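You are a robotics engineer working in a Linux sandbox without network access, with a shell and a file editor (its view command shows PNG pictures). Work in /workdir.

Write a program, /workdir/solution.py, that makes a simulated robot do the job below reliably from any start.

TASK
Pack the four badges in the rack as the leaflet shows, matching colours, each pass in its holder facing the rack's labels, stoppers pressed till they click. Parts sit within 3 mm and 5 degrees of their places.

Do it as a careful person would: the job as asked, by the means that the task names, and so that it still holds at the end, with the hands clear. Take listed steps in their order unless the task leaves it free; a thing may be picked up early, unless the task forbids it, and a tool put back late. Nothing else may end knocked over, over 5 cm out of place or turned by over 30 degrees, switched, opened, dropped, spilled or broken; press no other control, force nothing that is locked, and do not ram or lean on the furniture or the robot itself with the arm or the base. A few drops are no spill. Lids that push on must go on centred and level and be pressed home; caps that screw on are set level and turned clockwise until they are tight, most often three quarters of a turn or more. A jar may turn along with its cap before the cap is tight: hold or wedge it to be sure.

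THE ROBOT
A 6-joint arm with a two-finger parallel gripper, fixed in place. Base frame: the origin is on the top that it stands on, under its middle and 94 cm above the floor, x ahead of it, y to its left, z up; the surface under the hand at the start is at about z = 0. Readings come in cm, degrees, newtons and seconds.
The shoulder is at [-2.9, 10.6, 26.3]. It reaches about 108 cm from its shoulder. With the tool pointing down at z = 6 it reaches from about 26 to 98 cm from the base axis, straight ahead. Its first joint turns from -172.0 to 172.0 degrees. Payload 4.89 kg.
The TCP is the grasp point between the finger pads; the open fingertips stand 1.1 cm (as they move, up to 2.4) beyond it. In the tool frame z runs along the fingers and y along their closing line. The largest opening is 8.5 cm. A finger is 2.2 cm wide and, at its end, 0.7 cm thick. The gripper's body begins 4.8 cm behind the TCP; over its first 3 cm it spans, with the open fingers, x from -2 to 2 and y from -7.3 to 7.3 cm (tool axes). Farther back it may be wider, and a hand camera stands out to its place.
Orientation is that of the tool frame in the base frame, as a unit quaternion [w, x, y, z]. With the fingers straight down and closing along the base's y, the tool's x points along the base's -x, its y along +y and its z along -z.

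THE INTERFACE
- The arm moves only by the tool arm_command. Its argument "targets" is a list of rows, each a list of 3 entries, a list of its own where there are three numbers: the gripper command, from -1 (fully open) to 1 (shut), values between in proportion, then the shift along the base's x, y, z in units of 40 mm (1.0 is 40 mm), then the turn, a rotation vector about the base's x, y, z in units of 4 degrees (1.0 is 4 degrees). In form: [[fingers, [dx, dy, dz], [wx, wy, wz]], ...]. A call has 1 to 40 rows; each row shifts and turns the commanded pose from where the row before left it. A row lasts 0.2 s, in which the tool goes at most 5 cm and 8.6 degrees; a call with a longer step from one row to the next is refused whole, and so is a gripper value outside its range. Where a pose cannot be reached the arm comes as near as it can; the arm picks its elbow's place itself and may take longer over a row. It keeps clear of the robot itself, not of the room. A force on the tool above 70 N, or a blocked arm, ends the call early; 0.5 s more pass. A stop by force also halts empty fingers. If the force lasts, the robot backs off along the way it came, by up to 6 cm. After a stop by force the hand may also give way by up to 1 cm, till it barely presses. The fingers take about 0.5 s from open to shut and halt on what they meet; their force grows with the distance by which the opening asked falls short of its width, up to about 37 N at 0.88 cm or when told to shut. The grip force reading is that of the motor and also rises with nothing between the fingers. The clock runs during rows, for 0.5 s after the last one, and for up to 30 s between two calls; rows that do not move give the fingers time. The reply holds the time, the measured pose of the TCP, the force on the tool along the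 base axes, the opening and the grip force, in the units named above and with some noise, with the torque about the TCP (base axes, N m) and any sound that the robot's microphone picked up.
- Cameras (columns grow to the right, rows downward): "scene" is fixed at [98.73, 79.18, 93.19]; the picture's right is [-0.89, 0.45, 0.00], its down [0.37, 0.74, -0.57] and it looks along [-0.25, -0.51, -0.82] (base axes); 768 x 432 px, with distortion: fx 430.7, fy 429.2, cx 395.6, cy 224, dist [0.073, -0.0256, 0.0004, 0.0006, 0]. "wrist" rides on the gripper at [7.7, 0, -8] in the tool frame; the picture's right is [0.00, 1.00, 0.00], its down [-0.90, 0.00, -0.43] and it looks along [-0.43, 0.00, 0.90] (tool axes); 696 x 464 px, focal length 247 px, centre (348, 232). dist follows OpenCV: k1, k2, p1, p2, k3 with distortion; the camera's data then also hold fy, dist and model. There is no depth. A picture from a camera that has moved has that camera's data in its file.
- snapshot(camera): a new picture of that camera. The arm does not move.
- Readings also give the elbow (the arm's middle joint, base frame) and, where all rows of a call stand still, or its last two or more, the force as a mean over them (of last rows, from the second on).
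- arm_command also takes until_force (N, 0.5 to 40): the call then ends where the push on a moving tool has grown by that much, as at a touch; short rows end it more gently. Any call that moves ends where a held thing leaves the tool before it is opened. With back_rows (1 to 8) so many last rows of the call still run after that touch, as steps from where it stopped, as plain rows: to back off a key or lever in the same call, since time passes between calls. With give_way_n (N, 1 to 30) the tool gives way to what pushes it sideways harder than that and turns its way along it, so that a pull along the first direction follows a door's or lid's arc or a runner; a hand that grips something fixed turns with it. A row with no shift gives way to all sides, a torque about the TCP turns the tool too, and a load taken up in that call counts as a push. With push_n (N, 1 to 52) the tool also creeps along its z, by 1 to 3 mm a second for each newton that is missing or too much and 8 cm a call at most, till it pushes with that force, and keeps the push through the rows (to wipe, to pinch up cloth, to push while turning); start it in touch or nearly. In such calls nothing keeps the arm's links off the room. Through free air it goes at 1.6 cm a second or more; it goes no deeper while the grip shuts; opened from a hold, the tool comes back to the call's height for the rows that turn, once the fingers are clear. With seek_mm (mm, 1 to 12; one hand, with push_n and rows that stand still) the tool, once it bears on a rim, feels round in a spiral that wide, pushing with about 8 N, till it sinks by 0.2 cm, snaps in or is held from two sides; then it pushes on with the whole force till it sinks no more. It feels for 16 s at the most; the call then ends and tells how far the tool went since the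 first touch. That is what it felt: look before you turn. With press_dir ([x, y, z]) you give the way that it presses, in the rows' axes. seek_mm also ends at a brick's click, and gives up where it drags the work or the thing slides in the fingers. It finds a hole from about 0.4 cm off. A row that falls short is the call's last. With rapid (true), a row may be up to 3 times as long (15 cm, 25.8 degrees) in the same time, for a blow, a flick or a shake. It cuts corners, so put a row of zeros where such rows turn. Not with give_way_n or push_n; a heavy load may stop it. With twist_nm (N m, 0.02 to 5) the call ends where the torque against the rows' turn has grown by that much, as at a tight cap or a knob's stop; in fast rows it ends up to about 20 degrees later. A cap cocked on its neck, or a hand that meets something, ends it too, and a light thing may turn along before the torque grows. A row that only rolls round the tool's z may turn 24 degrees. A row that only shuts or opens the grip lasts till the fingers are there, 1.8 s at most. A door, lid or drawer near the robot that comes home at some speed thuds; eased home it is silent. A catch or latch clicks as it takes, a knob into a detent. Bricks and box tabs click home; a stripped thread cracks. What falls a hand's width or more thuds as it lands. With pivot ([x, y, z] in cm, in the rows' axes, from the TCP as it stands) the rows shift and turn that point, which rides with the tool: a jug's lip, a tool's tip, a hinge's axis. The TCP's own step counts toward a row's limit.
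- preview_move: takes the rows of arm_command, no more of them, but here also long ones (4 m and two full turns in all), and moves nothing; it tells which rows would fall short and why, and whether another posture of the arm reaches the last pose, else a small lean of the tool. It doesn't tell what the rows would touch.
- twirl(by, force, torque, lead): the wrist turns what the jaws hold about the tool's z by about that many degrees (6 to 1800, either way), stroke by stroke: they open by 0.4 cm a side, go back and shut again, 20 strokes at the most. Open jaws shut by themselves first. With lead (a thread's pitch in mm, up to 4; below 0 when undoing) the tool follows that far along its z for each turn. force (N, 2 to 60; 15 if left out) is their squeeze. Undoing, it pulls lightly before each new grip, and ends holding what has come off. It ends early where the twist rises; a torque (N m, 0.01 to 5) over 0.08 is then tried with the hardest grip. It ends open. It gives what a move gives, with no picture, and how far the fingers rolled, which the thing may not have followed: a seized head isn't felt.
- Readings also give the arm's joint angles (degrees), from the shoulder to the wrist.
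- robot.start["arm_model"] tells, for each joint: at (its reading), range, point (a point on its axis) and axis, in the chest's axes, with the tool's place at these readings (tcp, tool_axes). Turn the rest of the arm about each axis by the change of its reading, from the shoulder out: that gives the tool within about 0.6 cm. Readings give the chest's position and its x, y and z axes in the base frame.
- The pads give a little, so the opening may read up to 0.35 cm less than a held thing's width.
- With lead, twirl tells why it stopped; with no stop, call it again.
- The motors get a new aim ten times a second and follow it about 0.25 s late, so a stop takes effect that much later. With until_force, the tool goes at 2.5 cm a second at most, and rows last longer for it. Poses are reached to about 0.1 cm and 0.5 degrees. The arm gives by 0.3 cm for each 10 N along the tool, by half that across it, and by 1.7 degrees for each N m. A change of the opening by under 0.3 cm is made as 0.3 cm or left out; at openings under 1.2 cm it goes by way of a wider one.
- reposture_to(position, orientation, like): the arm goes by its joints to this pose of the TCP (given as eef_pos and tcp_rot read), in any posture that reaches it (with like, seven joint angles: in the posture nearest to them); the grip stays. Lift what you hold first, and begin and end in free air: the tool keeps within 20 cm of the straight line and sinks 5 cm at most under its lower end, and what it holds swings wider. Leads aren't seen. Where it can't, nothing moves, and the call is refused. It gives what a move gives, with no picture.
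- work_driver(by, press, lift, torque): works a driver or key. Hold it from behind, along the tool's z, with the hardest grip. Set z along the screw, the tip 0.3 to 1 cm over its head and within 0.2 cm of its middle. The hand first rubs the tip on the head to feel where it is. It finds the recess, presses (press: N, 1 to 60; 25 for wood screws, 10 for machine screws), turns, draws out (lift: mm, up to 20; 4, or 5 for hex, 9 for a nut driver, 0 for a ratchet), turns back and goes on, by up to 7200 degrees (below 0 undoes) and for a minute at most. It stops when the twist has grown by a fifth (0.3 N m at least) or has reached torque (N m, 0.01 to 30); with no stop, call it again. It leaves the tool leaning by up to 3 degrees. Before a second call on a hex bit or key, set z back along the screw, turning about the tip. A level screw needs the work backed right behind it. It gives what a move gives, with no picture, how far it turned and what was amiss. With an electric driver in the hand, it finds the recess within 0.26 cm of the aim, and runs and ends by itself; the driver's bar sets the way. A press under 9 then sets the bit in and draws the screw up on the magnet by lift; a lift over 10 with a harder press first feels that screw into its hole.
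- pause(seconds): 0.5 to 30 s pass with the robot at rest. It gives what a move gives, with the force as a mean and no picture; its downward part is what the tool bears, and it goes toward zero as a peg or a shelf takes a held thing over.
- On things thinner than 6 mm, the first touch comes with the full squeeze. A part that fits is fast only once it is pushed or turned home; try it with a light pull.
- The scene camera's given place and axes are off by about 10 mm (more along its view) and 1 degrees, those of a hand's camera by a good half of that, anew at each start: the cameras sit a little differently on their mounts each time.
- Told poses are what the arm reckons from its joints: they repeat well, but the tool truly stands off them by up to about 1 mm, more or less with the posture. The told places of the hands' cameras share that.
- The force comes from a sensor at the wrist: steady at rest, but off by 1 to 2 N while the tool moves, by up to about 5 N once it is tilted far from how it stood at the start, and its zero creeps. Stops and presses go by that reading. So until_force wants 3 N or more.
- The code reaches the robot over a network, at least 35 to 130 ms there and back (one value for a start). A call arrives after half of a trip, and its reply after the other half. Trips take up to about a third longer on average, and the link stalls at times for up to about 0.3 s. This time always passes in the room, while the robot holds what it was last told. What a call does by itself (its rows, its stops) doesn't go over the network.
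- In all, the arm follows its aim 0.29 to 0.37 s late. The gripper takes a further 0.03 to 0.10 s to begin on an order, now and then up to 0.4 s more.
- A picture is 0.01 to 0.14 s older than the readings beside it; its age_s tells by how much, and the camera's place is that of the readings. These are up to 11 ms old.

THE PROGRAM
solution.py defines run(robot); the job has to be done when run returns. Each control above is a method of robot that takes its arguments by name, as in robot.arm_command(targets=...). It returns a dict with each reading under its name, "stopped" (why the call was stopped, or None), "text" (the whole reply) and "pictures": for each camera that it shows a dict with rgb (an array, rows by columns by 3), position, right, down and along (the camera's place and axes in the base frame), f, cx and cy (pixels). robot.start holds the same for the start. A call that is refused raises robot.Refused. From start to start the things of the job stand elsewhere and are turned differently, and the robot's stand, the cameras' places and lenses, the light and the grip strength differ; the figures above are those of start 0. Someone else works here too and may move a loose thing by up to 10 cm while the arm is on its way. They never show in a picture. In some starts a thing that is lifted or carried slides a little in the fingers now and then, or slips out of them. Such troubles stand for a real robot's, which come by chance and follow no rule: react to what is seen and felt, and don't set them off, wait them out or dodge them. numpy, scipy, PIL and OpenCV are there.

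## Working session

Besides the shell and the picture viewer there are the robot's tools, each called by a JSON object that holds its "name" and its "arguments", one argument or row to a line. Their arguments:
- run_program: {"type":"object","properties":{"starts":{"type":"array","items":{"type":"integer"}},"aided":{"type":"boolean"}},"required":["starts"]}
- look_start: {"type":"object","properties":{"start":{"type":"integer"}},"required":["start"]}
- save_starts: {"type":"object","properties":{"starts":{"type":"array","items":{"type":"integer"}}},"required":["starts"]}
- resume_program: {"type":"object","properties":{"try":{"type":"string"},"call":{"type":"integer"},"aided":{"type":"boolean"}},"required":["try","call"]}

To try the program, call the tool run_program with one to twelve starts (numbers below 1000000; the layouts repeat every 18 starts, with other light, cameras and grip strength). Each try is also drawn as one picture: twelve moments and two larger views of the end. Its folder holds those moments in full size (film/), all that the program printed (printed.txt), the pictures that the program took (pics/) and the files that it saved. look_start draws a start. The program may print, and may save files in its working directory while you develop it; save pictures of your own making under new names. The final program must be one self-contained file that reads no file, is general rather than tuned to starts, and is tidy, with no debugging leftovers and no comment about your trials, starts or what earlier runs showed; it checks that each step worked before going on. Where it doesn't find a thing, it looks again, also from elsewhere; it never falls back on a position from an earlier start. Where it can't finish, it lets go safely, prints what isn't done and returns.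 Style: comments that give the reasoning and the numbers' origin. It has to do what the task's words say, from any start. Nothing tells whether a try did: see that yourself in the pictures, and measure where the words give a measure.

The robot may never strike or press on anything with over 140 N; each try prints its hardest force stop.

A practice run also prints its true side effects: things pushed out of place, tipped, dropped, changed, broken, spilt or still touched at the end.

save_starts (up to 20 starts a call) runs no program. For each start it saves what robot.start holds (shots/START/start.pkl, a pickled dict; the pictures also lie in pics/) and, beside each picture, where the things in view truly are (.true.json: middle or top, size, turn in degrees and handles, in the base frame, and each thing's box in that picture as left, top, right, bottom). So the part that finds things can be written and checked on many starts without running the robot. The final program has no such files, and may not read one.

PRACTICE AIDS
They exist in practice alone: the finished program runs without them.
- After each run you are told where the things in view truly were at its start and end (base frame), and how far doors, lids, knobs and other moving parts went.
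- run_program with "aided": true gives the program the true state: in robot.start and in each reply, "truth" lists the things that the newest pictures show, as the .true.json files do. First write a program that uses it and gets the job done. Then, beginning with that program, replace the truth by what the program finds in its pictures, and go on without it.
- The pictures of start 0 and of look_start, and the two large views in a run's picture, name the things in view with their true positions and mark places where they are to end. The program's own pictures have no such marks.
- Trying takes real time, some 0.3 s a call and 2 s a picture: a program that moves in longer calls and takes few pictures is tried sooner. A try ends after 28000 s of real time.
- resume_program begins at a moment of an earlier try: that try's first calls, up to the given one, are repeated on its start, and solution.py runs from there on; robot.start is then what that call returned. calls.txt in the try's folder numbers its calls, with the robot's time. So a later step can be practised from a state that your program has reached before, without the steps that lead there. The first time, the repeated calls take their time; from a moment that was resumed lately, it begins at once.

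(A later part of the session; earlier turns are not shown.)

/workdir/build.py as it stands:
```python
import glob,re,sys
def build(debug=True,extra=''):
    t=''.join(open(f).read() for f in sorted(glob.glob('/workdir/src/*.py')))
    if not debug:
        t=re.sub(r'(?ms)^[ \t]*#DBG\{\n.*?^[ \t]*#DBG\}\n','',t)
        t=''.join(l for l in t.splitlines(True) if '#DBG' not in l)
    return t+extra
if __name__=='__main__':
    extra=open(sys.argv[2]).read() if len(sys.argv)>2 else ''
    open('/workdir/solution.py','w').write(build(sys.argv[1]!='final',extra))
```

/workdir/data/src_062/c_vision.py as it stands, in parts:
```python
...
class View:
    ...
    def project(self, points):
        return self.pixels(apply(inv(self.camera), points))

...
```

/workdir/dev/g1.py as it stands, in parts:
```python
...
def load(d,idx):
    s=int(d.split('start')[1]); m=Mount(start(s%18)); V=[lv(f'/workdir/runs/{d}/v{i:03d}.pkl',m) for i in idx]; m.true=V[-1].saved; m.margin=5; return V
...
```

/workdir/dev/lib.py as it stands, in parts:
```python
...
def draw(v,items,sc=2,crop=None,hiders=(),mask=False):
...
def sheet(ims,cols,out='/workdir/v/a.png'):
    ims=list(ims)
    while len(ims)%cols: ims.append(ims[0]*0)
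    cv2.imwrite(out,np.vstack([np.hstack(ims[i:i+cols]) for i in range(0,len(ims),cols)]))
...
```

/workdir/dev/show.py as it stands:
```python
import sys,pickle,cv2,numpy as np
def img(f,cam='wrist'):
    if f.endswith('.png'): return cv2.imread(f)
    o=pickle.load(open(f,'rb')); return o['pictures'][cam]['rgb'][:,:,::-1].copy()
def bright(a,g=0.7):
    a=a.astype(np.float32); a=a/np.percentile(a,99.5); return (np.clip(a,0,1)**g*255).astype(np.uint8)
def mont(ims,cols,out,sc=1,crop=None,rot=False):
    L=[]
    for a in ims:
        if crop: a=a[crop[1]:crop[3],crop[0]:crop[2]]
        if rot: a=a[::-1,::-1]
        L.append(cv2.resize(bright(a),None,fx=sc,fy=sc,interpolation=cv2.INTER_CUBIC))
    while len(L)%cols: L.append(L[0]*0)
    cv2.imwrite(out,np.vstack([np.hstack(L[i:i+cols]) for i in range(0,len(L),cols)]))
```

```bash
cd /workdir; grep -v "   foot" runs/066*/log.txt | awk '/^! lost/{f=1} f' | cut -c1-200 | head -90; cat dev/lib.py dev/g1.py; ls runs/066*/pics | head -80
```

```text
! lost [76.47, 44.61, 14.07] [('contractor p', [79.0, 54.4, 0.0], 90)]
  cmd 5  714.1 [76.48, 44.58, 21.97] F [1.7, 1.1, -1.1] [-0.1, 0.28, 0.18] w 2.49 0.1  
      lag [-0.0, -0.02, -0.03] [-0.01, -0.06, 0.0]
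  cmd 23  719.8 [87.12, 32.66, 27.92] F [0.4, 1.5, 0.0] [-0.22, 0.06, 0.02] w 2.49 0.1  
      lag [0.01, -0.03, 0.02] [-0.18, -0.13, 0.16]
look 14 track pass [87.16, 32.65, 27.94]
  cmd 42  728.9 [70.54, 56.02, 27.83] F [0.8, 1.5, 0.0] [-0.22, 0.1, 0.03] w 2.49 0.1  
  cmd 42  730.0 [70.54, 56.0, 27.84] F [1.0, 1.6, 0.1] [-0.22, 0.12, 0.02] w 2.49 0.2  
      lag [0.01, 0.02, -0.05] [0.09, 0.24, -0.16]
look 15 track pass [70.56, 55.96, 27.87]
  cmd 45  739.2 [62.03, 47.17, 28.01] F [0.9, 0.9, 0.4] [-0.13, 0.13, 0.03] w 2.49 0.2  
  cmd 45  740.9 [61.14, 46.45, 27.92] F [0.1, 1.1, 0.4] [-0.15, 0.02, 0.05] w 2.49 0.1  
      lag [0.0, 0.07, 0.02] [0.1, -0.21, 0.28]
look 16 track pass [61.17, 46.41, 27.93]
  cmd 10  743.9 [67.24, 32.13, 27.87] F [0.8, 1.8, 1.2] [-0.23, 0.12, 0.03] w 2.49 0.0  
      lag [-0.03, -0.08, -0.02] [0.03, -0.16, -0.16]
look 17 track pass [67.26, 32.13, 27.9]
  cmd 11  747.0 [82.55, 30.48, 27.89] F [0.3, 1.6, 0.7] [-0.25, 0.03, 0.04] w 2.49 0.1  
      lag [-0.06, 0.03, -0.01] [-0.01, -0.11, -0.02]
look 18 track pass [82.57, 30.5, 27.94]
  cmd 18  751.5 [82.4, 29.82, 27.86] F [0.8, 1.1, 0.0] [-0.15, 0.13, 0.03] w 2.49 0.1  
      lag [0.01, 0.04, -0.03] [-0.05, 0.1, -0.12]
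look 19 track pass [82.43, 29.79, 27.9]
  in slot? (3.8, -3.0) 0.24 0.55 0.32
  in slot? (3.8, 3.0) 0.02 0.57 0.35
  in slot? (-3.8, -3.0) 0.33 0.23 0.36
  in slot? (-3.8, 3.0) 0.1 1.15 0.4
! tracked 6 0.67 [79.03, 54.35, 0.04] z [-0.03, -1.0, -0.0] y [0.02, -0.0, 1.0]
TRUE tracked contractor pass off [-0.03, -0.04, -0.05] yaw -0.1 tilt 90 [0.0, 0.1]
  cmd 11  760.4 [70.27, 56.04, 16.18] F [-0.1, 0.7, 0.8] [-0.04, -0.01, 0.0] w 2.49 0.1  
      lag [-0.03, -0.04, 0.04] [0.16, 0.24, -0.09]
look 20 track pass [70.27, 56.03, 16.21]
  cmd 19  765.2 [77.89, 49.14, 16.76] F [-0.4, 1.4, 0.3] [-0.23, -0.01, 0.0] w 2.49 0.1  
      lag [0.04, -0.01, 0.0] [0.02, -0.33, 0.05]
look 21 track pass [77.87, 49.16, 16.81]
  cmd 13  768.8 [89.21, 52.46, 16.6] F [-0.5, 1.1, 0.7] [-0.21, -0.01, -0.01] w 2.49 0.0  
      lag [0.04, -0.04, -0.04] [0.07, 0.13, -0.08]
look 22 track pass [89.15, 52.46, 16.61]
! tracked 9 0.65 [78.99, 54.33, 0.09] z [-0.03, -1.0, -0.0] y [0.03, -0.0, 1.0]
TRUE tracked contractor pass off [0.01, -0.09, -0.07] yaw -0.1 tilt 90 [0.0, 0.1]
! tracked 0 0 [0,0,0] z [-0.03, -1.0, -0.0]
TRUE tracked contractor pass off [0.01, -0.09, -0.07] yaw -0.1 tilt 90 [0.0, 0.1]
! setback dropped
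look 23 setback [89.14, 52.46, 16.62]
! truth [('contractor p', [79.0, 54.4, 0.0], 90)]
! picks 0
  cmd 32  785.6 [-5.12, 63.02, 47.0] F [1.1, 1.6, -0.3] [-0.22, 0.15, 0.03] w 2.49 0.1  
      lag [-0.01, -0.01, -0.0] [-0.14, 0.22, 0.1]
look 24 brink [-5.11, 63.04, 47.03]
  cmd 8  788.0 [17.18, 63.03, 46.98] F [0.5, 1.2, 0.3] [-0.18, 0.07, 0.03] w 2.49 0.0  
      lag [0.07, 0.0, -0.02] [0.11, -0.01, 0.13]
look 25 brink [17.17, 63.07, 47.0]
  cmd 8  790.5 [38.01, 55.42, 47.0] F [0.3, 0.9, 0.2] [-0.13, 0.03, 0.02] w 2.49 0.0  
      lag [0.01, -0.01, 0.0] [0.22, -0.06, -0.02]
look 26 brink [38.01, 55.42, 47.03]
  cmd 8  792.9 [54.95, 41.12, 46.99] F [0.9, 1.7, -0.1] [-0.25, 0.13, 0.04] w 2.49 0.0  
      lag [-0.08, -0.02, -0.01] [0.05, 0.11, -0.05]
look 27 brink [55.0, 41.13, 47.0]
  cmd 8  795.4 [66.15, 21.88, 47.07] F [0.1, 1.7, -0.3] [-0.26, 0.02, 0.01] w 2.49 0.1  
      lag [0.01, -0.01, 0.07] [-0.16, -0.03, 0.11]
look 28 brink [66.19, 21.9, 47.09]
  cmd 8  797.8 [70.0, -0.02, 46.99] F [0.2, 1.7, -0.1] [-0.23, 0.04, 0.04] w 2.49 0.2  
      lag [0.0, -0.02, -0.01] [-0.08, -0.24, 0.17]
look 29 brink [70.03, 0.0, 47.01]
  cmd 8  800.3 [66.11, -21.82, 46.95] F [0.9, 1.5, 0.3] [-0.23, 0.14, 0.01] w 2.49 0.0  
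      lag [-0.03, 0.07, -0.05] [0.28, 0.2, 0.21]
look 30 brink [66.17, -21.81, 46.98]
  cmd 8  802.7 [55.07, -41.13, 47.0] F [0.9, 1.8, 0.1] [-0.25, 0.13, 0.02] w 2.49 0.1  
      lag [0.04, 0.01, 0.0] [0.1, 0.05, -0.2]
look 31 brink [55.1, -41.16, 46.99]
  cmd 8  805.2 [38.02, -55.44, 46.97] F [0.9, 1.5, -0.1] [-0.21, 0.15, 0.04] w 2.49 0.0  
      lag [0.02, -0.02, -0.03] [0.25, -0.05, -0.21]
look 32 brink [38.04, -55.48, 47.0]
  cmd 8  807.6 [17.13, -63.06, 46.97] F [1.1, 0.8, 0.2] [-0.12, 0.14, 0.01] w 2.49 0.1  
      lag [0.01, -0.03, -0.03] [-0.01, 0.12, 0.09]
look 33 brink [17.15, -63.1, 47.01]
! brink [7.96, 57.54, 44.78]
  cmd 2  817.9 [17.09, -62.96, 46.99] F [0.9, 0.9, 0.4] [-0.13, 0.12, 0.0] w 0.0 36.7  
      lag [-0.03, 0.08, 0.0] [-0.01, 0.08, 0.06]
  cmd 52  826.8 [41.63, 52.54, 14.33] F [0.8, 0.1, 1.2] [-0.02, 0.1, 0.03] w 0.0 36.2  
  cmd 52  829.9 [5.47, 60.03, 7.64] F [0.8, 0.9, -0.2] [-0.12, 0.1, 0.04] w 0.0 36.1  
      lag [-0.02, 0.0, 0.05] [-0.0, 0.0, -0.21]
  cmd 22 {'until_force': 4} 835.0 [5.45, 60.01, 1.65] F [0.6, 1.7, 0.3] [-0.24, 0.07, 0.04] w 0.0 36.7  
      lag [-0.04, -0.02, 0.05] [-0.0, 0.0, -0.21]
  cmd 28 {'until_force': 4} 839.5 [7.23, 58.31, 1.63] F [0.0, 1.7, 0.7] [-0.19, 0.12, 0.01] w 0.0 36.3 stopped in row 19: touch 
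! felt brink True -0.04 [7.23, 58.31, 1.63]
  cmd 5  841.2 [5.53, 60.03, 7.58] F [0.9, 1.0, 0.4] [-0.16, 0.14, 0.02] w 0.0 36.3  
      lag [0.04, 0.0, -0.01] [-0.0, 0.0, -0.22]
== stroke 8 6 lean 0.0
  cmd 2  845.3 [5.54, 60.02, 7.56] F [0.6, 0.7, 0.2] [-0.12, 0.09, 0.02] w 6.03 0.0  
import sys,pickle,json,glob,time
sys.path.insert(0,'/workdir'); sys.path.insert(0,'/workdir/dev')
import build
exec(compile(build.build(),'sol','exec'))
from show import bright,mont,img
np.set_printoptions(precision=2,suppress=True,linewidth=200)
def start(s): return pickle.load(open(f'/workdir/shots/{s}/start.pkl','rb'))
def truth(s): return json.load(open(f'/workdir/shots/{s}/pics/000_scene.true.json'))['things']
def ldv(f,m,w=None):
    o=pickle.load(open(f,'rb')); return View(o['pictures']['wrist'],o.get('width',8.5) if w is None else w,m)
def draw(v,items,sc=2,crop=None,hiders=(),mask=False):
    im=cv2.resize(bright(v.rgb[:,:,::-1]),None,fx=sc,fy=sc,interpolation=cv2.INTER_CUBIC)
    for shape,pose in items:
        P=apply(pose,shape.points); P=P[v.shows(P,[(pose,shape.blocks),*hiders])]
        for q in (v.project(P)+0.5)*sc-0.5: cv2.circle(im,(int(round(q[0]*16)),int(round(q[1]*16))),14,(255,0,255),-1,cv2.LINE_AA,4)
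    if mask:
        c,_=cv2.findContours(cv2.resize(v.free,None,fx=sc,fy=sc,interpolation=0),cv2.RETR_LIST,cv2.CHAIN_APPROX_SIMPLE); cv2.drawContours(im,c,-1,(0,255,0),1)
    if crop: im=im[int(crop[1]*sc):int(crop[3]*sc),int(crop[0]*sc):int(crop[2]*sc)]
    return im
def sheet(ims,cols,out='/workdir/v/a.png'):
    ims=list(ims)
    while len(ims)%cols: ims.append(ims[0]*0)
    cv2.imwrite(out,np.vstack([np.hstack(ims[i:i+cols]) for i in range(0,len(ims),cols)]))
def xyy(T): return np.array([T[0,3],T[1,3],yaw_of(T)])
def mount4():
    m=Mount(start(4)); _a=np.radians(25.45)
    m.true=m.told@turn(-0.259,0.655,0.139); m.true[:3,3]+=[-0.517,-0.179,-0.78]; m.margin=4; return m
def lv(f,m):
    o=pickle.load(open(f,'rb')); p=dict(o['picture']); p['rgb']=cv2.imdecode(p['rgb'],1)
    v=View(p,o['width'],m); v.truth=o['truth']; v.tag=o['tag']; v.saved=o['mount']; v.state=o.get('state'); return v
def views(d,m): return [lv(f,m) for f in sorted(glob.glob(f'/workdir/{d}/v[0-9]*.pkl'))]
def dm(m): 
    e=inv(m.told)@m.true; return np.r_[e[:3,3],Rotation.from_matrix(e[:3,:3]).as_rotvec(degrees=True)]
def tparts(T,kind):
    out=[]
    for t in T:
        k=[k for k in ('stopper','sleeve','bundle','pass') if k in t['name']][0]
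        if k==kind: out.append(shift(t['centre'][0],t['centre'][1],t['foot_top_z'][0])@turn(z=t['yaw']+180))
    return out
def tstand(s,kind):
    T=tparts(truth(s),kind); c=T[0].copy(); c[:3,3]=np.mean([t[:3,3] for t in T],0); c[2,3]=0; return c
def err(a,b):
    e=xyy(inv(b)@a); e[2]=(e[2]+90)%180-90; return e

class NoArm: pass
def kit_of(v):
    s=v.state; k=Kit(NoArm()); k.arm.mount=v.mount; k.rack,k.leaflet,k.stoppers,k.packed,k.labels=s['rack'],s['leaflet'],s['stoppers'],s['packed'],s['labels']
    for K in STEPS[:3]:
        if K.name in s['stands']: k.stands[K]=Stand(K,s['stands'][K.name][0]); k.stands[K].parts=s['stands'][K.name][1]
    return k
def run_views(d):
    s=int(d.split('start')[1]); f=sorted(glob.glob(f'/workdir/runs/{d}/v[0-9]*.pkl')); m=Mount(start(s%18)); V=[lv(x,m) for x in f]
    m.true=V[-1].saved; m.margin=5; return V
_kit_of=kit_of
def kit_of(v,strays=False):
    k=_kit_of(v)
    if strays:
        for n,c,p in v.state.get('strays',[]): s=Stray({K.name:K for K in STEPS}[n],c); s.pose=p; k.strays.append(s)
    return k
from fl import *
def episodes(run):
    """(dir, views, truth of the stray, state) for each track_down"""
    out=[]
    for d in sorted(glob.glob(f'/workdir/runs/{run}*')):
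        d=d.split('/')[-1]; cur=None
        for l in open(f'/workdir/runs/{d}/log.txt'):
            if l.startswith('look'):
                w=l.split()
                if w[2]=='track':
                    if cur is None or cur['new']: cur=dict(d=d,kind=w[3],v=[],fits=[],new=False); out.append(cur)
                    cur['v'].append(int(w[1]))
                else: cur=None
            elif l.startswith('! tracked') and cur:
                w=l.split(); n=int(w[2]); vec=[np.array(ast.literal_eval(x)) for x in re.findall(r'\[.*?\]',l)]
                if cur['fits'] and n<=cur['fits'][-1][0]:
                    old=cur; cur=dict(d=d,kind=old['kind'],v=old['v'][-n:],fits=[],new=False); old['v']=old['v'][:-n]; out.append(cur)
                cur['fits'].append((n,float(w[3]),*vec))
    return out
def load(d,idx):
    s=int(d.split('start')[1]); m=Mount(start(s%18)); V=[lv(f'/workdir/runs/{d}/v{i:03d}.pkl',m) for i in idx]; m.true=V[-1].saved; m.margin=5; return V
def fitpose(e,k=-1):
    n,mer,c,z,y=e['fits'][k]; K={K.name:K for K in STEPS}[e['kind']]; return pose_of(c,[np.cross(y,z),y,z])@shift(z=-K.size[2]/2)
if __name__=='__main__':
    E=episodes('035')
    for i,e in enumerate(E): print(i,e['d'],e['v'][:1],len(e['v']),[(f[0],f[1]) for f in e['fits']])
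258_wrist.json
258_wrist.png
261_wrist.json
261_wrist.png
265_wrist.json
265_wrist.png
268_wrist.json
268_wrist.png
288_wrist.json
288_wrist.png
291_wrist.json
291_wrist.png
296_wrist.json
296_wrist.png
299_wrist.json
299_wrist.png
319_wrist.json
319_wrist.png
322_wrist.json
322_wrist.png
326_wrist.json
326_wrist.png
330_wrist.json
330_wrist.png
350_wrist.json
350_wrist.png
353_wrist.json
353_wrist.png
357_wrist.json
357_wrist.png
365_wrist.json
365_wrist.png
368_wrist.json
368_wrist.png
371_wrist.json
371_wrist.png
373_wrist.json
373_wrist.png
375_wrist.json
375_wrist.png
377_wrist.json
377_wrist.png
380_wrist.json
380_wrist.png
382_wrist.json
382_wrist.png
384_wrist.json
384_wrist.png
385_wrist.json
385_wrist.png
387_wrist.json
387_wrist.png
389_wrist.json
389_wrist.png
391_wrist.json
391_wrist.png
393_wrist.json
393_wrist.png
395_wrist.json
395_wrist.png
397_wrist.json
397_wrist.png
399_wrist.json
399_wrist.png
402_wrist.json
402_wrist.png
404_wrist.json
404_wrist.png
406_wrist.json
406_wrist.png
420_wrist.json
420_wrist.png
427_wrist.json
427_wrist.png
431_wrist.json
431_wrist.png
434_wrist.json
434_wrist.png
437_wrist.json
437_wrist.png
```

```bash
cd /workdir/dev; cat > /tmp/a.py <<'E'
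from g1 import *
V=load('066_start182',[14,15,20,21,22,34,35,36])
ims=[]
for v in V:
    t=[t for t in v.truth or [] if 'contractor' in t['name']]
    c=np.array(t[0]['centre']) if t else np.array([79,54.4,0])
    print(v.tag,t)
    u=v.project(c[None])[0]; x,y=int(np.clip(u[0],70,626)),int(np.clip(u[1],70,394))
    ims.append(draw(v,[],2.5,(x-70,y-70,x+70,y+70)))
sheet(ims,4)
E
python /tmp/a.py 2>&1 | cut -c1-400 || PYTHONPATH=. python /tmp/a.py
```

```text
Traceback (most recent call last):
  File "/tmp/a.py", line 1, in <module>
    from g1 import *
ModuleNotFoundError: No module named 'g1'
```

```bash
cd /workdir/dev; PYTHONPATH=. python /tmp/a.py 2>&1 | cut -c1-400
```

```text
Traceback (most recent call last):
  File "/tmp/a.py", line 1, in <module>
    from g1 import *
  File "/workdir/dev/g1.py", line 1, in <module>
    from fl import *
  File "/workdir/dev/fl.py", line 1, in <module>
    from lib import *
  File "/workdir/dev/lib.py", line 4, in <module>
    exec(compile(build.build(),'sol','exec'))
    ~~~~^^^^^^^^^^^^^^^^^^^^^^^^^^^^^^^^^^^^^
  File "sol", line 12, in <module>
    im=cv2.resize(bright(v.rgb[:,:,::-1]),None,fx=sc,fy=sc,interpolation=cv2.INTER_CUBIC)
    ^^^^^^
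ModuleNotFoundError: No module named 'cv2'
```

View /workdir/v/a.png

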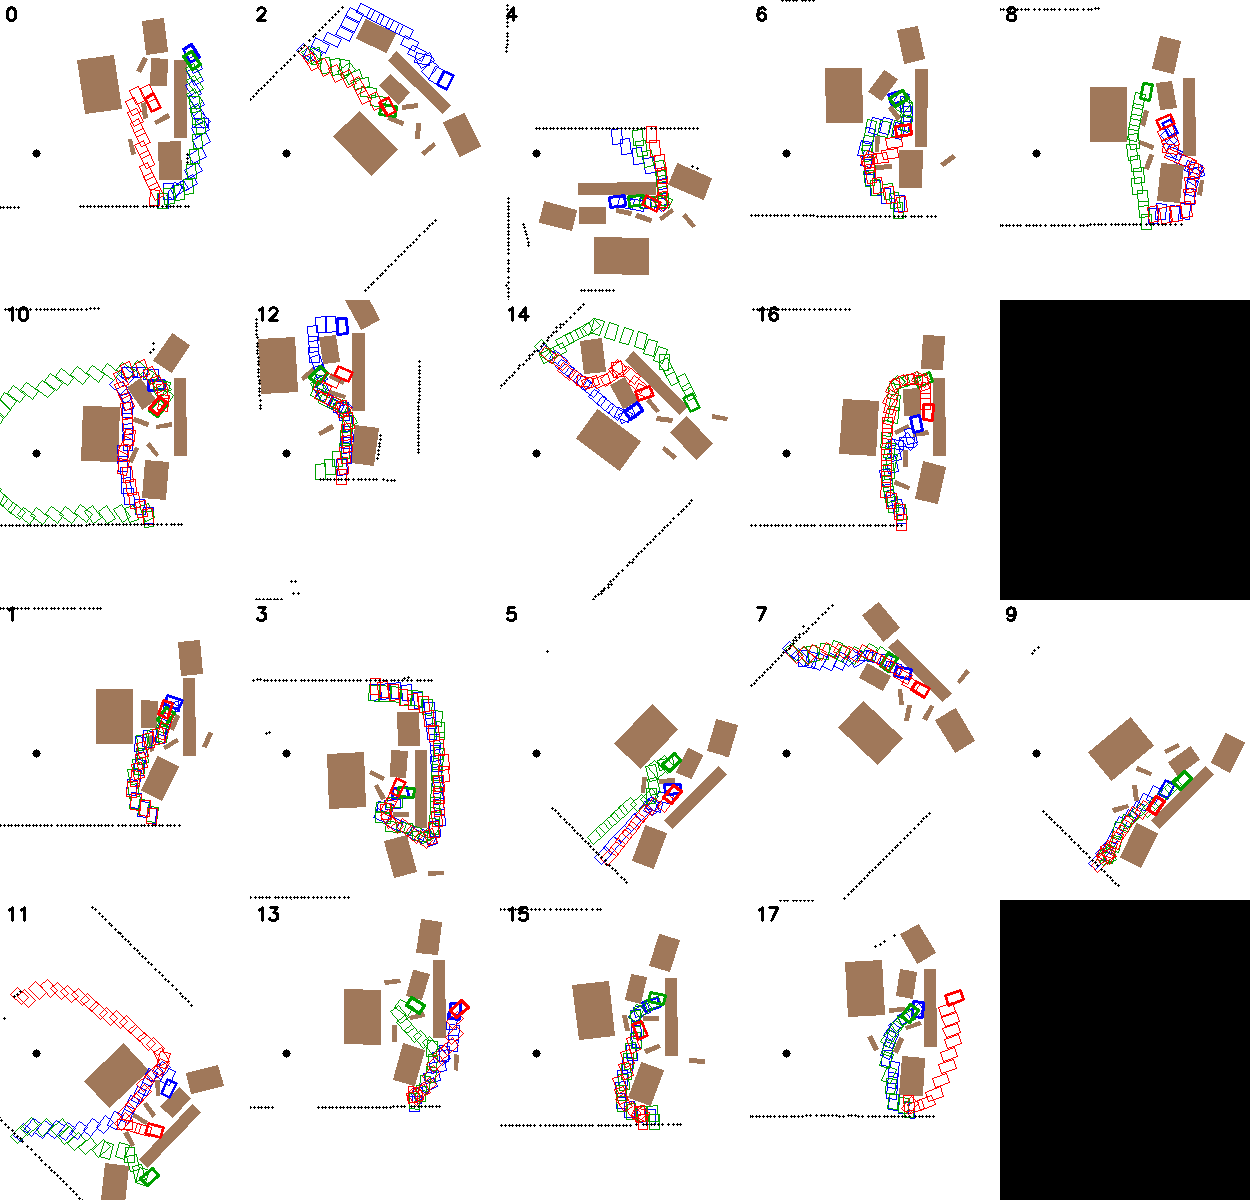

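```bash
cd /workdir/dev; cp /tmp/a.py ta.py; python ta.py 2>&1 | cut -c1-400
```

```text
track pass [{'name': 'contractor pass', 'centre': [79.0, 54.4, 0.0], 'size': [5.4, 0.1, 8.6], 'yaw': 178.0, 'tilt': 90, 'foot_top_z': [0.0, 0.1]}]
track pass [{'name': 'contractor pass', 'centre': [79.0, 54.4, 0.0], 'size': [5.4, 0.1, 8.6], 'yaw': 178.0, 'tilt': 90, 'foot_top_z': [0.0, 0.1]}]
track pass [{'name': 'contractor pass', 'centre': [79.0, 54.4, 0.0], 'size': [5.4, 0.1, 8.6], 'yaw': 178.0, 'tilt': 90, 'foot_top_z': [0.0, 0.1]}]
track pass [{'name': 'contractor pass', 'centre': [79.0, 54.4, 0.0], 'size': [5.4, 0.1, 8.6], 'yaw': 178.0, 'tilt': 90, 'foot_top_z': [0.0, 0.1]}]
track pass [{'name': 'contractor pass', 'centre': [79.0, 54.4, 0.0], 'size': [5.4, 0.1, 8.6], 'yaw': 178.0, 'tilt': 90, 'foot_top_z': [0.0, 0.1]}]
brink [{'name': 'contractor pass', 'centre': [71.9, 56.6, 0.0], 'size': [5.4, 0.1, 8.6], 'yaw': 143.0, 'tilt': 90, 'foot_top_z': [0.0, 0.1]}]
brink [{'name': 'contractor pass', 'centre': [70.6, 59.1, 0.0], 'size': [5.4, 0.1, 8.6], 'yaw': 77.0, 'tilt': 90, 'foot_top_z': [0.0, 0.1]}]
track pass [{'name': 'contractor pass', 'centre': [70.6, 59.1, 0.0], 'size': [5.4, 0.1, 8.6], 'yaw': 77.0, 'tilt': 90, 'foot_top_z': [0.0, 0.1]}]
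```

View /workdir/v/a.png

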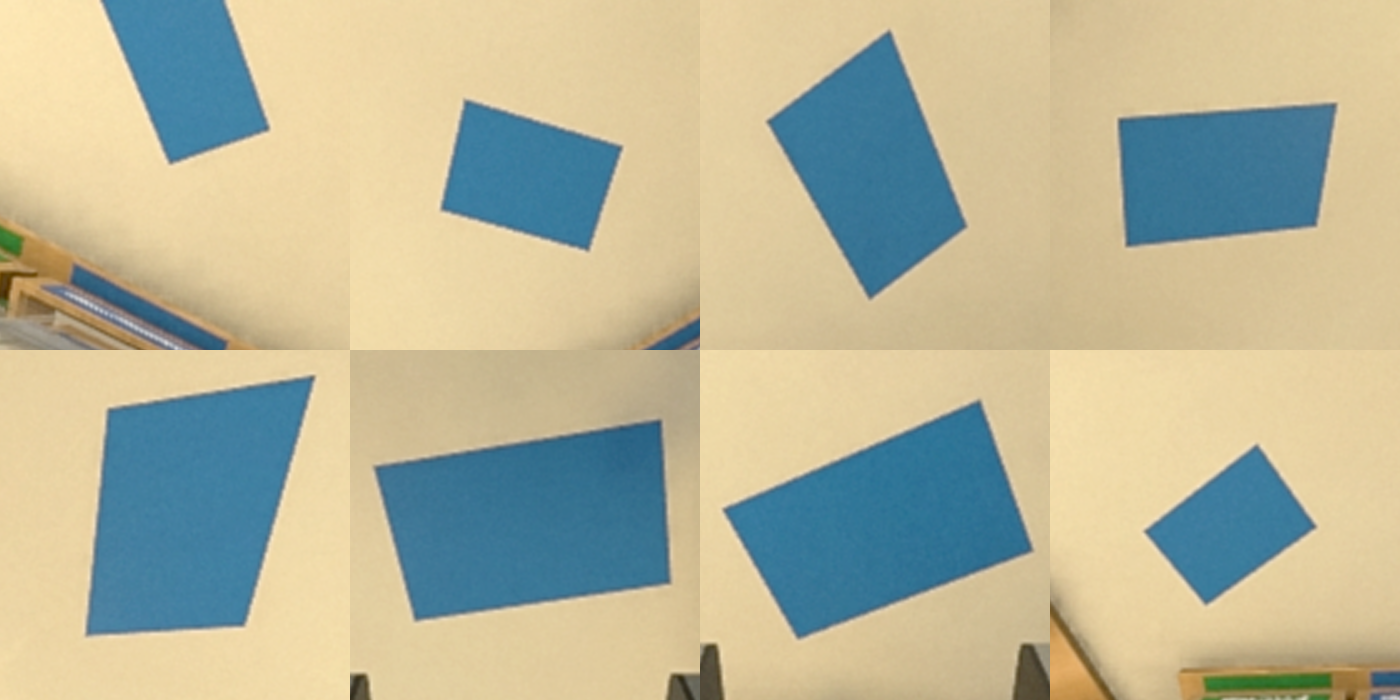

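```bash
cd /workdir; cat src/d_reach.py src/e_arm.py
```

```text
# ------------------------------------------------------------------------------- reaching

# The arm's build, read off robot.start["arm_model"]: where its first two axes cross, its
# links' lengths and the ranges of its six joints, each less a few degrees.  Turned farther
# right than the first range allows, the arm would be caught behind the robot's own mast.
SHOULDER = np.array([6.0, 0.0, 26.3])
UPPER_ARM, FOREARM, WRIST_SIDE, WRIST_OUT, HAND = 42.5, 39.2, 13.4, 10.0, 24.2
JOINT_RANGES = np.array([(-118, 168), (-93, 110), (8, 162), (-64, 271), (15, 165), (-174, 174)])


def reach_of(pose):
    return np.linalg.norm(pose[:3, 3] - SHOULDER)


def azimuth_of(pose):
    return np.degrees(np.arctan2(pose[1, 3], pose[0, 3] - SHOULDER[0]))


def in_range(joints, spare=0):
    return ((joints - spare > JOINT_RANGES[:, 0]) & (joints + spare < JOINT_RANGES[:, 1])).all()


def cross(a, b):
    return np.array([a[1] * b[2] - a[2] * b[1], a[2] * b[0] - a[0] * b[2], a[0] * b[1] - a[1] * b[0]])


def forward(joints):
    """The tool's pose at these joint angles, and the links as (from, to, radius)."""
    base, shoulder, elbow, pitch, swing, roll = np.radians(joints)
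    out = np.array([np.cos(base), np.sin(base), 0])
    side = cross(UP, out)
    bend = SHOULDER + UPPER_ARM * (out * np.sin(shoulder) + UP * np.cos(shoulder))
    wrist = bend + FOREARM * (out * np.sin(shoulder + elbow) + UP * np.cos(shoulder + elbow))
    link = out * np.cos(shoulder + elbow - pitch) - UP * np.sin(shoulder + elbow - pitch)
    z = side * np.cos(swing) + cross(side, link) * np.sin(swing)
    x = -link * np.cos(roll) + cross(link, z) * np.sin(roll)
    knuckle = wrist + WRIST_SIDE * side + WRIST_OUT * link
    tool = shift(*knuckle + HAND * z)
    tool[:3, :3] = np.c_[x, cross(z, x), z]
    # The radii are those at which the arm reports a touch; at the upper arm's end that is wider than it looks.
    return tool, [(SHOULDER + 13.8 * side, bend + 13.8 * side, 4.5), (bend + 9 * side, bend + 15 * side, 8.5),
                  (bend + 2 * side, bend + 9 * side, 5.8), (bend, wrist, 3.9),
                  (wrist - 1.3 * side, wrist + WRIST_SIDE * side, 4.0),
                  (knuckle - 12 * link, knuckle, 4.0), (knuckle - 2 * z, knuckle + 13.5 * z, 4.0)]


def inverse(tool):
    """The joint angles for a tool pose, elbow up as at the start; None if it is out of reach."""
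    x, z = tool[:3, 0], tool[:3, 2]
    knuckle = tool[:3, 3] - HAND * z - SHOULDER
    radius = np.hypot(*knuckle[:2])
    if radius < WRIST_SIDE + 3:
        return None
    base = np.arctan2(knuckle[1], knuckle[0]) - np.arcsin(WRIST_SIDE / radius)
    out = np.array([np.cos(base), np.sin(base), 0])
    side = cross(UP, out)
    link = cross(z, side) / max(np.linalg.norm(cross(z, side)), 1e-9)
    a, b = (knuckle - WRIST_OUT * link) @ out, (knuckle - WRIST_OUT * link)[2]
    elbow = np.arccos(np.clip((a * a + b * b - UPPER_ARM ** 2 - FOREARM ** 2) / (2 * UPPER_ARM * FOREARM), -1, 1))
    shoulder = np.arctan2(a, b) - np.arctan2(FOREARM * np.sin(elbow), UPPER_ARM + FOREARM * np.cos(elbow))
    joints = np.degrees([base, shoulder, elbow, shoulder + elbow - np.arctan2(-link[2], link @ out),
                         np.arccos(z @ side), np.arctan2(x @ cross(link, z), -x @ link)])
    return joints if in_range(joints) else None


@functools.lru_cache(maxsize=None)
def hand_balls(opening):
    """The gripper and its camera as balls (x, y, z, radius) in the tool frame."""
    points = filled(hand_blocks(opening), 2.2)
    radius = np.where(points[:, 2] > -2.5, 0.0, 0.4)    # nothing to spare at the fingertips
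    return np.vstack([np.c_[points, radius], [8.5, 0, -9.5, 3.8], [5.0, 0, -11.0, 3.5]])


# The robot's own plate and the mast on it, measured in pictures.
PLATE = np.eye(4), [block(0, -4, 15.5, 19, 0, 10.3), block(-9, -16, 5, 5, 0, 120)]


class Room:
    """What the arm has to keep clear of, as (pose, blocks).  The table is endless unless its edge is given."""

    def __init__(self, things, brink=None):
        # Beyond the edge the arm goes no more than 10 cm down, which keeps it above any seat.
        table = (shift(y=300) if brink is None else brink,
                 [block(0, -300, 300, 300, -9, 0), block(0, 0, 300, 300, -30, -10)])
        things = [(inv(pose), b) for pose, blocks in [PLATE, table, *things] for b in blocks]
        self.turns = np.array([back[:3, :3].T for back, _ in things])
        self.middles = np.array([np.mean(b, 0) - back[:3, 3] for back, b in things])[:, None]
        self.halves = np.array([np.subtract(b[1], b[0]) / 2 for _, b in things])[:, None]

    def distance(self, points):
        """How far each point is from the nearest thing; below 0 inside it."""
        outside = np.abs(points @ self.turns - self.middles) - self.halves
        return (np.linalg.norm(np.maximum(outside, 0), axis=2) + np.minimum(outside.max(2), 0)).min(0)

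    def clearance(self, joints, opening, load=()):
        """The least distance from the arm, and from the points of its load, to anything."""
        tool, links = forward(joints)
        hand = np.vstack([hand_balls(opening), np.c_[np.reshape(load, (-1, 3)), np.zeros(len(load))]])
        points, radii = [apply(tool, hand[:, :3])], [hand[:, 3]]
        column = np.linalg.norm(points[0] - points[0].clip([*SHOULDER[:2], 0], SHOULDER), axis=1) - 8
        for a, b, radius in links:
            points.append(np.linspace(a, b, 2 + int(np.linalg.norm(b - a) / 2.5)))
            radii.append(np.full(len(points[-1]), radius))
        # The robot halts where the palm's corners come within 6.5 cm of the wrist's axis.
        palm = apply(tool, [(x, y, -9) for x in (-2, 2) for y in (-7.1, 7.1)])
        wrist = np.linalg.norm(palm[:, None] - points[5], axis=2).min() - 6.5
        return min((self.distance(np.vstack(points)) - np.concatenate(radii)).min(), (column - radii[0]).min(), wrist)

    def swings(self, bases, spare=0.3):
        """Whether the shoulder's housing stays clear while the first joint turns through these angles.

        It sticks out 22 cm to the arm's left, at the height of the leaflet's top.
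        """
        angles = np.radians(np.linspace(min(bases), max(bases), 2 + int(np.ptp(bases) / 3)) + 90)
        return self.distance(SHOULDER + 15.8 * np.c_[np.cos(angles), np.sin(angles), 0 * angles]).min() > 6 + spare

    def admits(self, tools, opening, spare=0.3):
        """Whether the arm reaches all these tool poses, touching nothing, with travel left for corrections."""
        joints = [inverse(tool) for tool in tools]
        return (all(q is not None and in_range(q, np.array([4, 4, 9, 4, 10, 4])) for q in joints)
                and np.ptp(joints, axis=0)[5] < 150 and all(self.clearance(q, opening) > spare for q in joints)
                and self.swings([q[0] for q in joints]))


def grasps(hold, most, step=5):
    """Tool poses, in the thing's frame, for a grip on its top edge; the upright ones first.

    A grip on the faces leaves the hand free to lean in their plane, which adds up to 14 cm of reach.
    """
    for lean in sorted(range(-most, most + 1, step), key=abs):
        corner = 1.1 * abs(np.sin(np.radians(lean)))    # a leaning fingertip's corner goes lower
        for flip in (0, 180):
            yield (shift(z=hold.top - hold.depth + corner) @ turn(y=lean) @ turn(z=flip) @ DOWN
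                   @ shift(z=-finger_tip(hold.width)))


def pokes(point, lean):
    """Tool poses that put the shut fingertips down on a point, with the hand leaning every way."""
    tips = corners_of(*block(0, 0, 1.1, 0.7, finger_tip(0), finger_tip(0)))
    for bearing, roll in itertools.product(range(0, 360 if lean else 1, 45), range(0, 360, 30)):
        tool = turn(z=bearing) @ turn(y=lean) @ turn(z=roll) @ DOWN
        corners = apply(tool, tips)
        yield shift(*point - corners[corners[:, 2] < corners[:, 2].min() + 0.05].mean(0)) @ tool


@functools.cache
def pushes():
    """(tool pose, opening) with the fingertips 0.4 cm over a lying pass.  Only 6 cm apart can they turn it."""
    return [(turn(z=skew) @ grasp, opening) for opening, skew in ((6, 0), (0, 0), (0, 90), (0, 45), (0, 135))
            for grasp in grasps(Hold(0.5, 0, opening, opening), 30, 15)]


def way_over_table(start, goal, fixed, loose):
    """The poses, 1.5 cm or 15 degrees apart, that take a lying pass to about a goal; [] if there are none.

    Where it can, it keeps within easy reach, clear of the loose things and 1.2 cm off the fixed ones.
    """
    def taken(room):
        return np.mean([[room.distance(row + z * UP) < 0.3 for row in spots] for z in (0.35, 1.5)], 0)

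    def covered(area, margin):
        """For each turn and cell, the share of the pass, grown by a margin, that is in an area."""
        near = [np.abs(apply(turn(z=-yaw), grid[186:217, 186:217])) for yaw in range(0, 360, 15)]
        masks = [(points < (2.7 + margin, 4.28 + margin, 1)).all(2) for points in near]
        return np.array([cv2.filter2D(area, -1, mask / mask.sum())[::3, ::3] for mask in masks])

    def cheapest():
        graph = sparse.csr_matrix((costs.ravel(), ahead.ravel(), np.arange(0, ahead.size + 1, len(steps))))
        _, before = dijkstra(graph, indices=index[first], return_predecessors=True, limit=1e5)
        nodes = [index[last]]
        while before[nodes[0]] >= 0:
            nodes.insert(0, before[nodes[0]])
        return np.transpose(np.unravel_index(nodes, index.shape))

    # The things are mapped at 0.5 cm, to 1 m all round the start; every third point is a cell to stop in.
    y, x = np.mgrid[-201:202, -201:202] * 0.5
    grid, left = np.dstack([x, y, 0 * x]), inv(start) @ goal
    first, last = (0, 67, 67), (round(yaw_of(left) / 15), *np.clip(np.round(67 + left[1::-1, 3] / 1.5), 0, 134).astype(int))
    spots = apply(start, grid) * (1, 1, 0)
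    area, cells = taken(fixed), spots[::3, ::3]
    depth, radius = covered(area, -0.4), np.linalg.norm(cells[..., :2] - SHOULDER[:2], axis=2)
    barred = (depth > depth[first] + 1e-3) | (apply(inv(goal), cells)[..., 1] > 1.5) | (cells[..., 0] < -20)
    price = (1 + 1e6 * barred + 200 * depth + 20 * covered(area, 1.2) + 5 * (covered(taken(loose), 0.3) > 1e-3)
             + np.abs(radius - radius.clip(35, 88)))
    index = np.arange(price.size).reshape(price.shape)
    steps = [(0, a, b) for a in (-1, 0, 1) for b in (-1, 0, 1) if a or b] + [(-1, 0, 0), (1, 0, 0)]
    ahead = np.stack([np.roll(index, step, (0, 1, 2)) for step in steps], -1)
    costs = price.ravel()[ahead] * np.linalg.norm(steps, axis=1)
    # Asking the arm's model about each cell would take long, so only the way found is checked, and then shunned.
    for _ in range(10):
        nodes, awkward = cheapest(), False
        way = [start @ shift(*grid[3 * row, 3 * column]) @ turn(z=15 * turns) for turns, row, column in nodes[1:]]
        for pose, (_, row, column), turning in zip(way, nodes[1:], np.diff(nodes[:, 0]) != 0):
            if not any(fixed.admits([pose @ push], opening) for push, opening in pushes() if opening or not turning):
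                costs[:, row - 1:row + 2, column - 1:column + 2, 8 * turning:] += 50
                awkward = True
        if not awkward:
            return way
    return []


def grasps_by_ends():
    """(tool pose in a stopper's frame, hold) across its length, from all round; the deepest first.

    Held so, it rolls over as the hand leans, and the fingers need no room beside it.
    """
    hold = ACROSS[STOPPER]
    return [(rolled(angle) @ shift(z=0.85 - depth) @ turn(z=flip) @ DOWN @ shift(z=-finger_tip(hold.width)), hold)
            for depth in (0.5, 0.1, -0.3) for angle in range(0, 360, 10) for flip in (-90, 90)]


def grasps_fallen(kind):
    """(tool pose in the part's frame, hold) for a fallen part, the handiest first: on its faces from
    a side edge, or across its width from a face.  The hand leans from the part's top by 40 degrees or more."""
    leans = sorted(range(40, 141, 10), key=lambda lean: abs(lean - 58))
    ways = [(kind.hold, 90, kind.size[0] - kind.hold.depth)]
    if kind in ACROSS:
        ways.append((ACROSS[kind], 0, ACROSS[kind].top - ACROSS[kind].depth))
    for (hold, bearing, tips), share, lean in itertools.product(ways, (0.74, 0.9, 0.42, 0.16), leans):
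        corner = 1.1 * abs(np.cos(np.radians(lean)))
        for side, flip in itertools.product((0, 180), repeat=2):
            yield (turn(z=bearing + side) @ shift(0, tips + corner, share * kind.size[2]) @ turn(x=-lean)
                   @ turn(z=90 + flip) @ DOWN @ shift(z=-finger_tip(hold.width))), hold

# --------------------------------------------------------------------------------- moving

def perch(tool, height):
    """The joints for this tool pose raised to a height, and drawn in if that is out of reach."""
    inward = np.r_[SHOULDER[:2] - tool[:2, 3], 0]
    for share in (0, 0.03, 0.06, 0.1, 0.15, 0.2, 0.3, -0.2, -0.5):
        joints = inverse(shift(*inward * share) @ raised(tool, max(height - tool[2, 3], 0)))
        if joints is not None:
            return joints
    return None


def climb(tool, height):
    """Joint angles straight up from a tool pose to a height, so close that a glide bows out by under 0.1 cm."""
    low = min(tool[2, 3], height)
    return [perch(tool, z) for z in np.linspace(height, low, 1 + int((height - low) / 7.9), endpoint=False)[::-1]]


def glide(start, goal):
    """Joint angles from start to goal, so close together that each step fits in one row."""
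    probes = [forward(q)[0] for q in np.linspace(start, goal, 7)]
    rows = 6 * max(max(np.divide(gap(a, b), (4.0, 7.5))) for a, b in zip(probes, probes[1:]))
    return list(np.linspace(start, goal, 2 + int(rows))[1:])


class Arm:
    """The robot's moves and pictures, and its newest readings."""

    def __init__(self, robot):
        self.robot, self.reply, self.mount = robot, robot.start, Mount(robot.start)
        self.fingers, self.aim = -1.0, self.pose    # as commanded; each row counts from the aim
        self.held = 0.0                 # the width of what it holds
        self.load = ()                  # points all through that, in the tool frame
        self.blocked = False            # whether one of its links has met something

    @property
    def pose(self):
        w, x, y, z = self.reply["tcp_rot"]
        return pose_of(self.reply["eef_pos"], Rotation.from_quat([x, y, z, w]).as_matrix().T)

    @property
    def joints(self):
        return np.delete(self.reply["joint angles"], 2)     # the third reading is a dummy

    @property
    def opening(self):
        return self.reply["width"]

    def follow(self, poses, rest=1, **options):
        """One row to each pose and some at rest.  Returns whether nothing stopped the arm."""
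        rows = []
        for pose in poses:
            # The robot rounds each row to 0.01 cm; unless the aim does too, the errors add up.
            move, spin = (part.round(2) for part in step_between(self.aim, pose))
            rows.append([self.fingers, (move / 4).tolist(), (spin / 4).tolist()])
            self.aim = shift(*self.aim[:3, 3] + move) @ turn(*spin) @ shift(*-self.aim[:3, 3]) @ self.aim
        rows += [[self.fingers, [0, 0, 0], [0, 0, 0]]] * rest
        for first in range(0, len(rows), 40):
            try:
                self.reply = self.robot.arm_command(targets=rows[first:first + 40], **options)
            except self.robot.Refused as refusal:
                self.aim = self.pose
                raise Trouble(f"a move was refused: {refusal}") from refusal
            log('cmd', len(rows), options, self.reply); in_hand(self)  #DBG
            if self.reply["stopped"] or "push_n" in options:    # then the robot has set the aim itself
                self.aim = self.pose
                self.blocked |= "blocked" in (self.reply["stopped"] or "")
            if self.held and (self.opening < self.held / 2 or "left the tool" in (self.reply["stopped"] or "")):
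                self.held, self.load = 0.0, ()
                raise Lost("a part slipped out of the fingers")
            if self.reply["stopped"]:
                return False
        log('      lag', *step_between(self.aim, self.pose))  #DBG
        # Leaning, the arm gives by up to 0.07 cm for each newton that it pushes with.
        if gap(self.aim, self.pose)[0] > 1.5 + 0.07 * np.linalg.norm(self.reply["wrist_force"]):
            self.aim = self.pose
            raise Trouble("the arm fell short of its aim")
        # A third of what is left over is a steady offset between the aim and the arm; the rest is scatter.
        self.aim = between(self.aim, self.pose, 0.33)
        return True

    def straight(self, target, step=2.0, **options):
        start = self.aim
        rows = 1 + int(max(np.divide(gap(start, target), (step, 3 * step))))
        if self.follow([between(start, target, (k + 1) / rows) for k in range(rows)], **options):
            return True
        if "on the row's line" in self.reply["stopped"]:    # a touch leaves the aim abreast of the tool
            way = step_between(start, target)[0]
            self.aim = between(start, target, step_between(start, self.pose)[0] @ way / (way @ way))
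        return False

    def rise(self, height, step=2.0, **options):
        return self.straight(raised(self.aim, height), step, **options)

    def route(self, target, room, bow=(0, 0, 0)):
        """Joint angles to the target: the direct way if it is clear, else over the top of things.

        Halfway, the first three joints stand off that way by bow, while the hand keeps its lean.
        """
        opening, load = np.ceil(self.opening * 2) / 2, self.load
        start, goal = self.joints, inverse(target)
        if goal is None:
            return None
        # The lagging arm cuts corners, so the way keeps 2 cm clear unless its ends have less, or else 0.8 cm less.
        wanted = min(2.0, *(room.clearance(q, opening, load) - 0.2 for q in (start, goal)))
        for spare, height in itertools.product((wanted, np.clip(wanted - 0.8, 0.4, wanted)), (0, 22, 30, 38, 46, 56)):
            up, down = (climb(tool, height) if height else [] for tool in (self.pose, target))
            stops = [start, *up, *down[::-1], goal]
            if any(bow) and all(q is not None for q in stops):
                middle = np.mean(stops[len(up):len(up) + 2], 0) + (*bow, bow[1] + bow[2], 0, 0)
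                stops.insert(len(up) + 1, middle if in_range(middle) else None)
            if all(q is not None for q in stops):
                way = [q for a, b in zip(stops, stops[1:]) for q in glide(a, b)]
                halves = [(a + b) / 2 for a, b in zip([start, *way], way)]
                if all(room.clearance(q, opening, load) > spare for q in way + halves):
                    return way
        return None

    def travel(self, target, room):
        ways = (self.route(target, room, bow) for bow in itertools.product((0, 15, -15), repeat=3))
        way = next(filter(None, ways), None)
        if way is None:
            raise Trouble("no clear way for the arm")
        if not self.follow([forward(q)[0] for q in way[:-1]] + [target], rest=2):
            raise Trouble(f"stopped on the way: {self.reply['stopped']}")

    def grip(self, opening):
        self.fingers, self.held, self.load = float(np.clip(1 - opening / 4.25, -1, 1)), 0.0, ()
        self.follow([], rest=2)

    def look(self):
        shot = self.robot.snapshot(camera="wrist")  #DBG
        return keep(View(shot["pictures"]["wrist"], self.opening, self.mount), shot)  #DBG
        return View(self.robot.snapshot(camera="wrist")["pictures"]["wrist"], self.opening, self.mount)
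```

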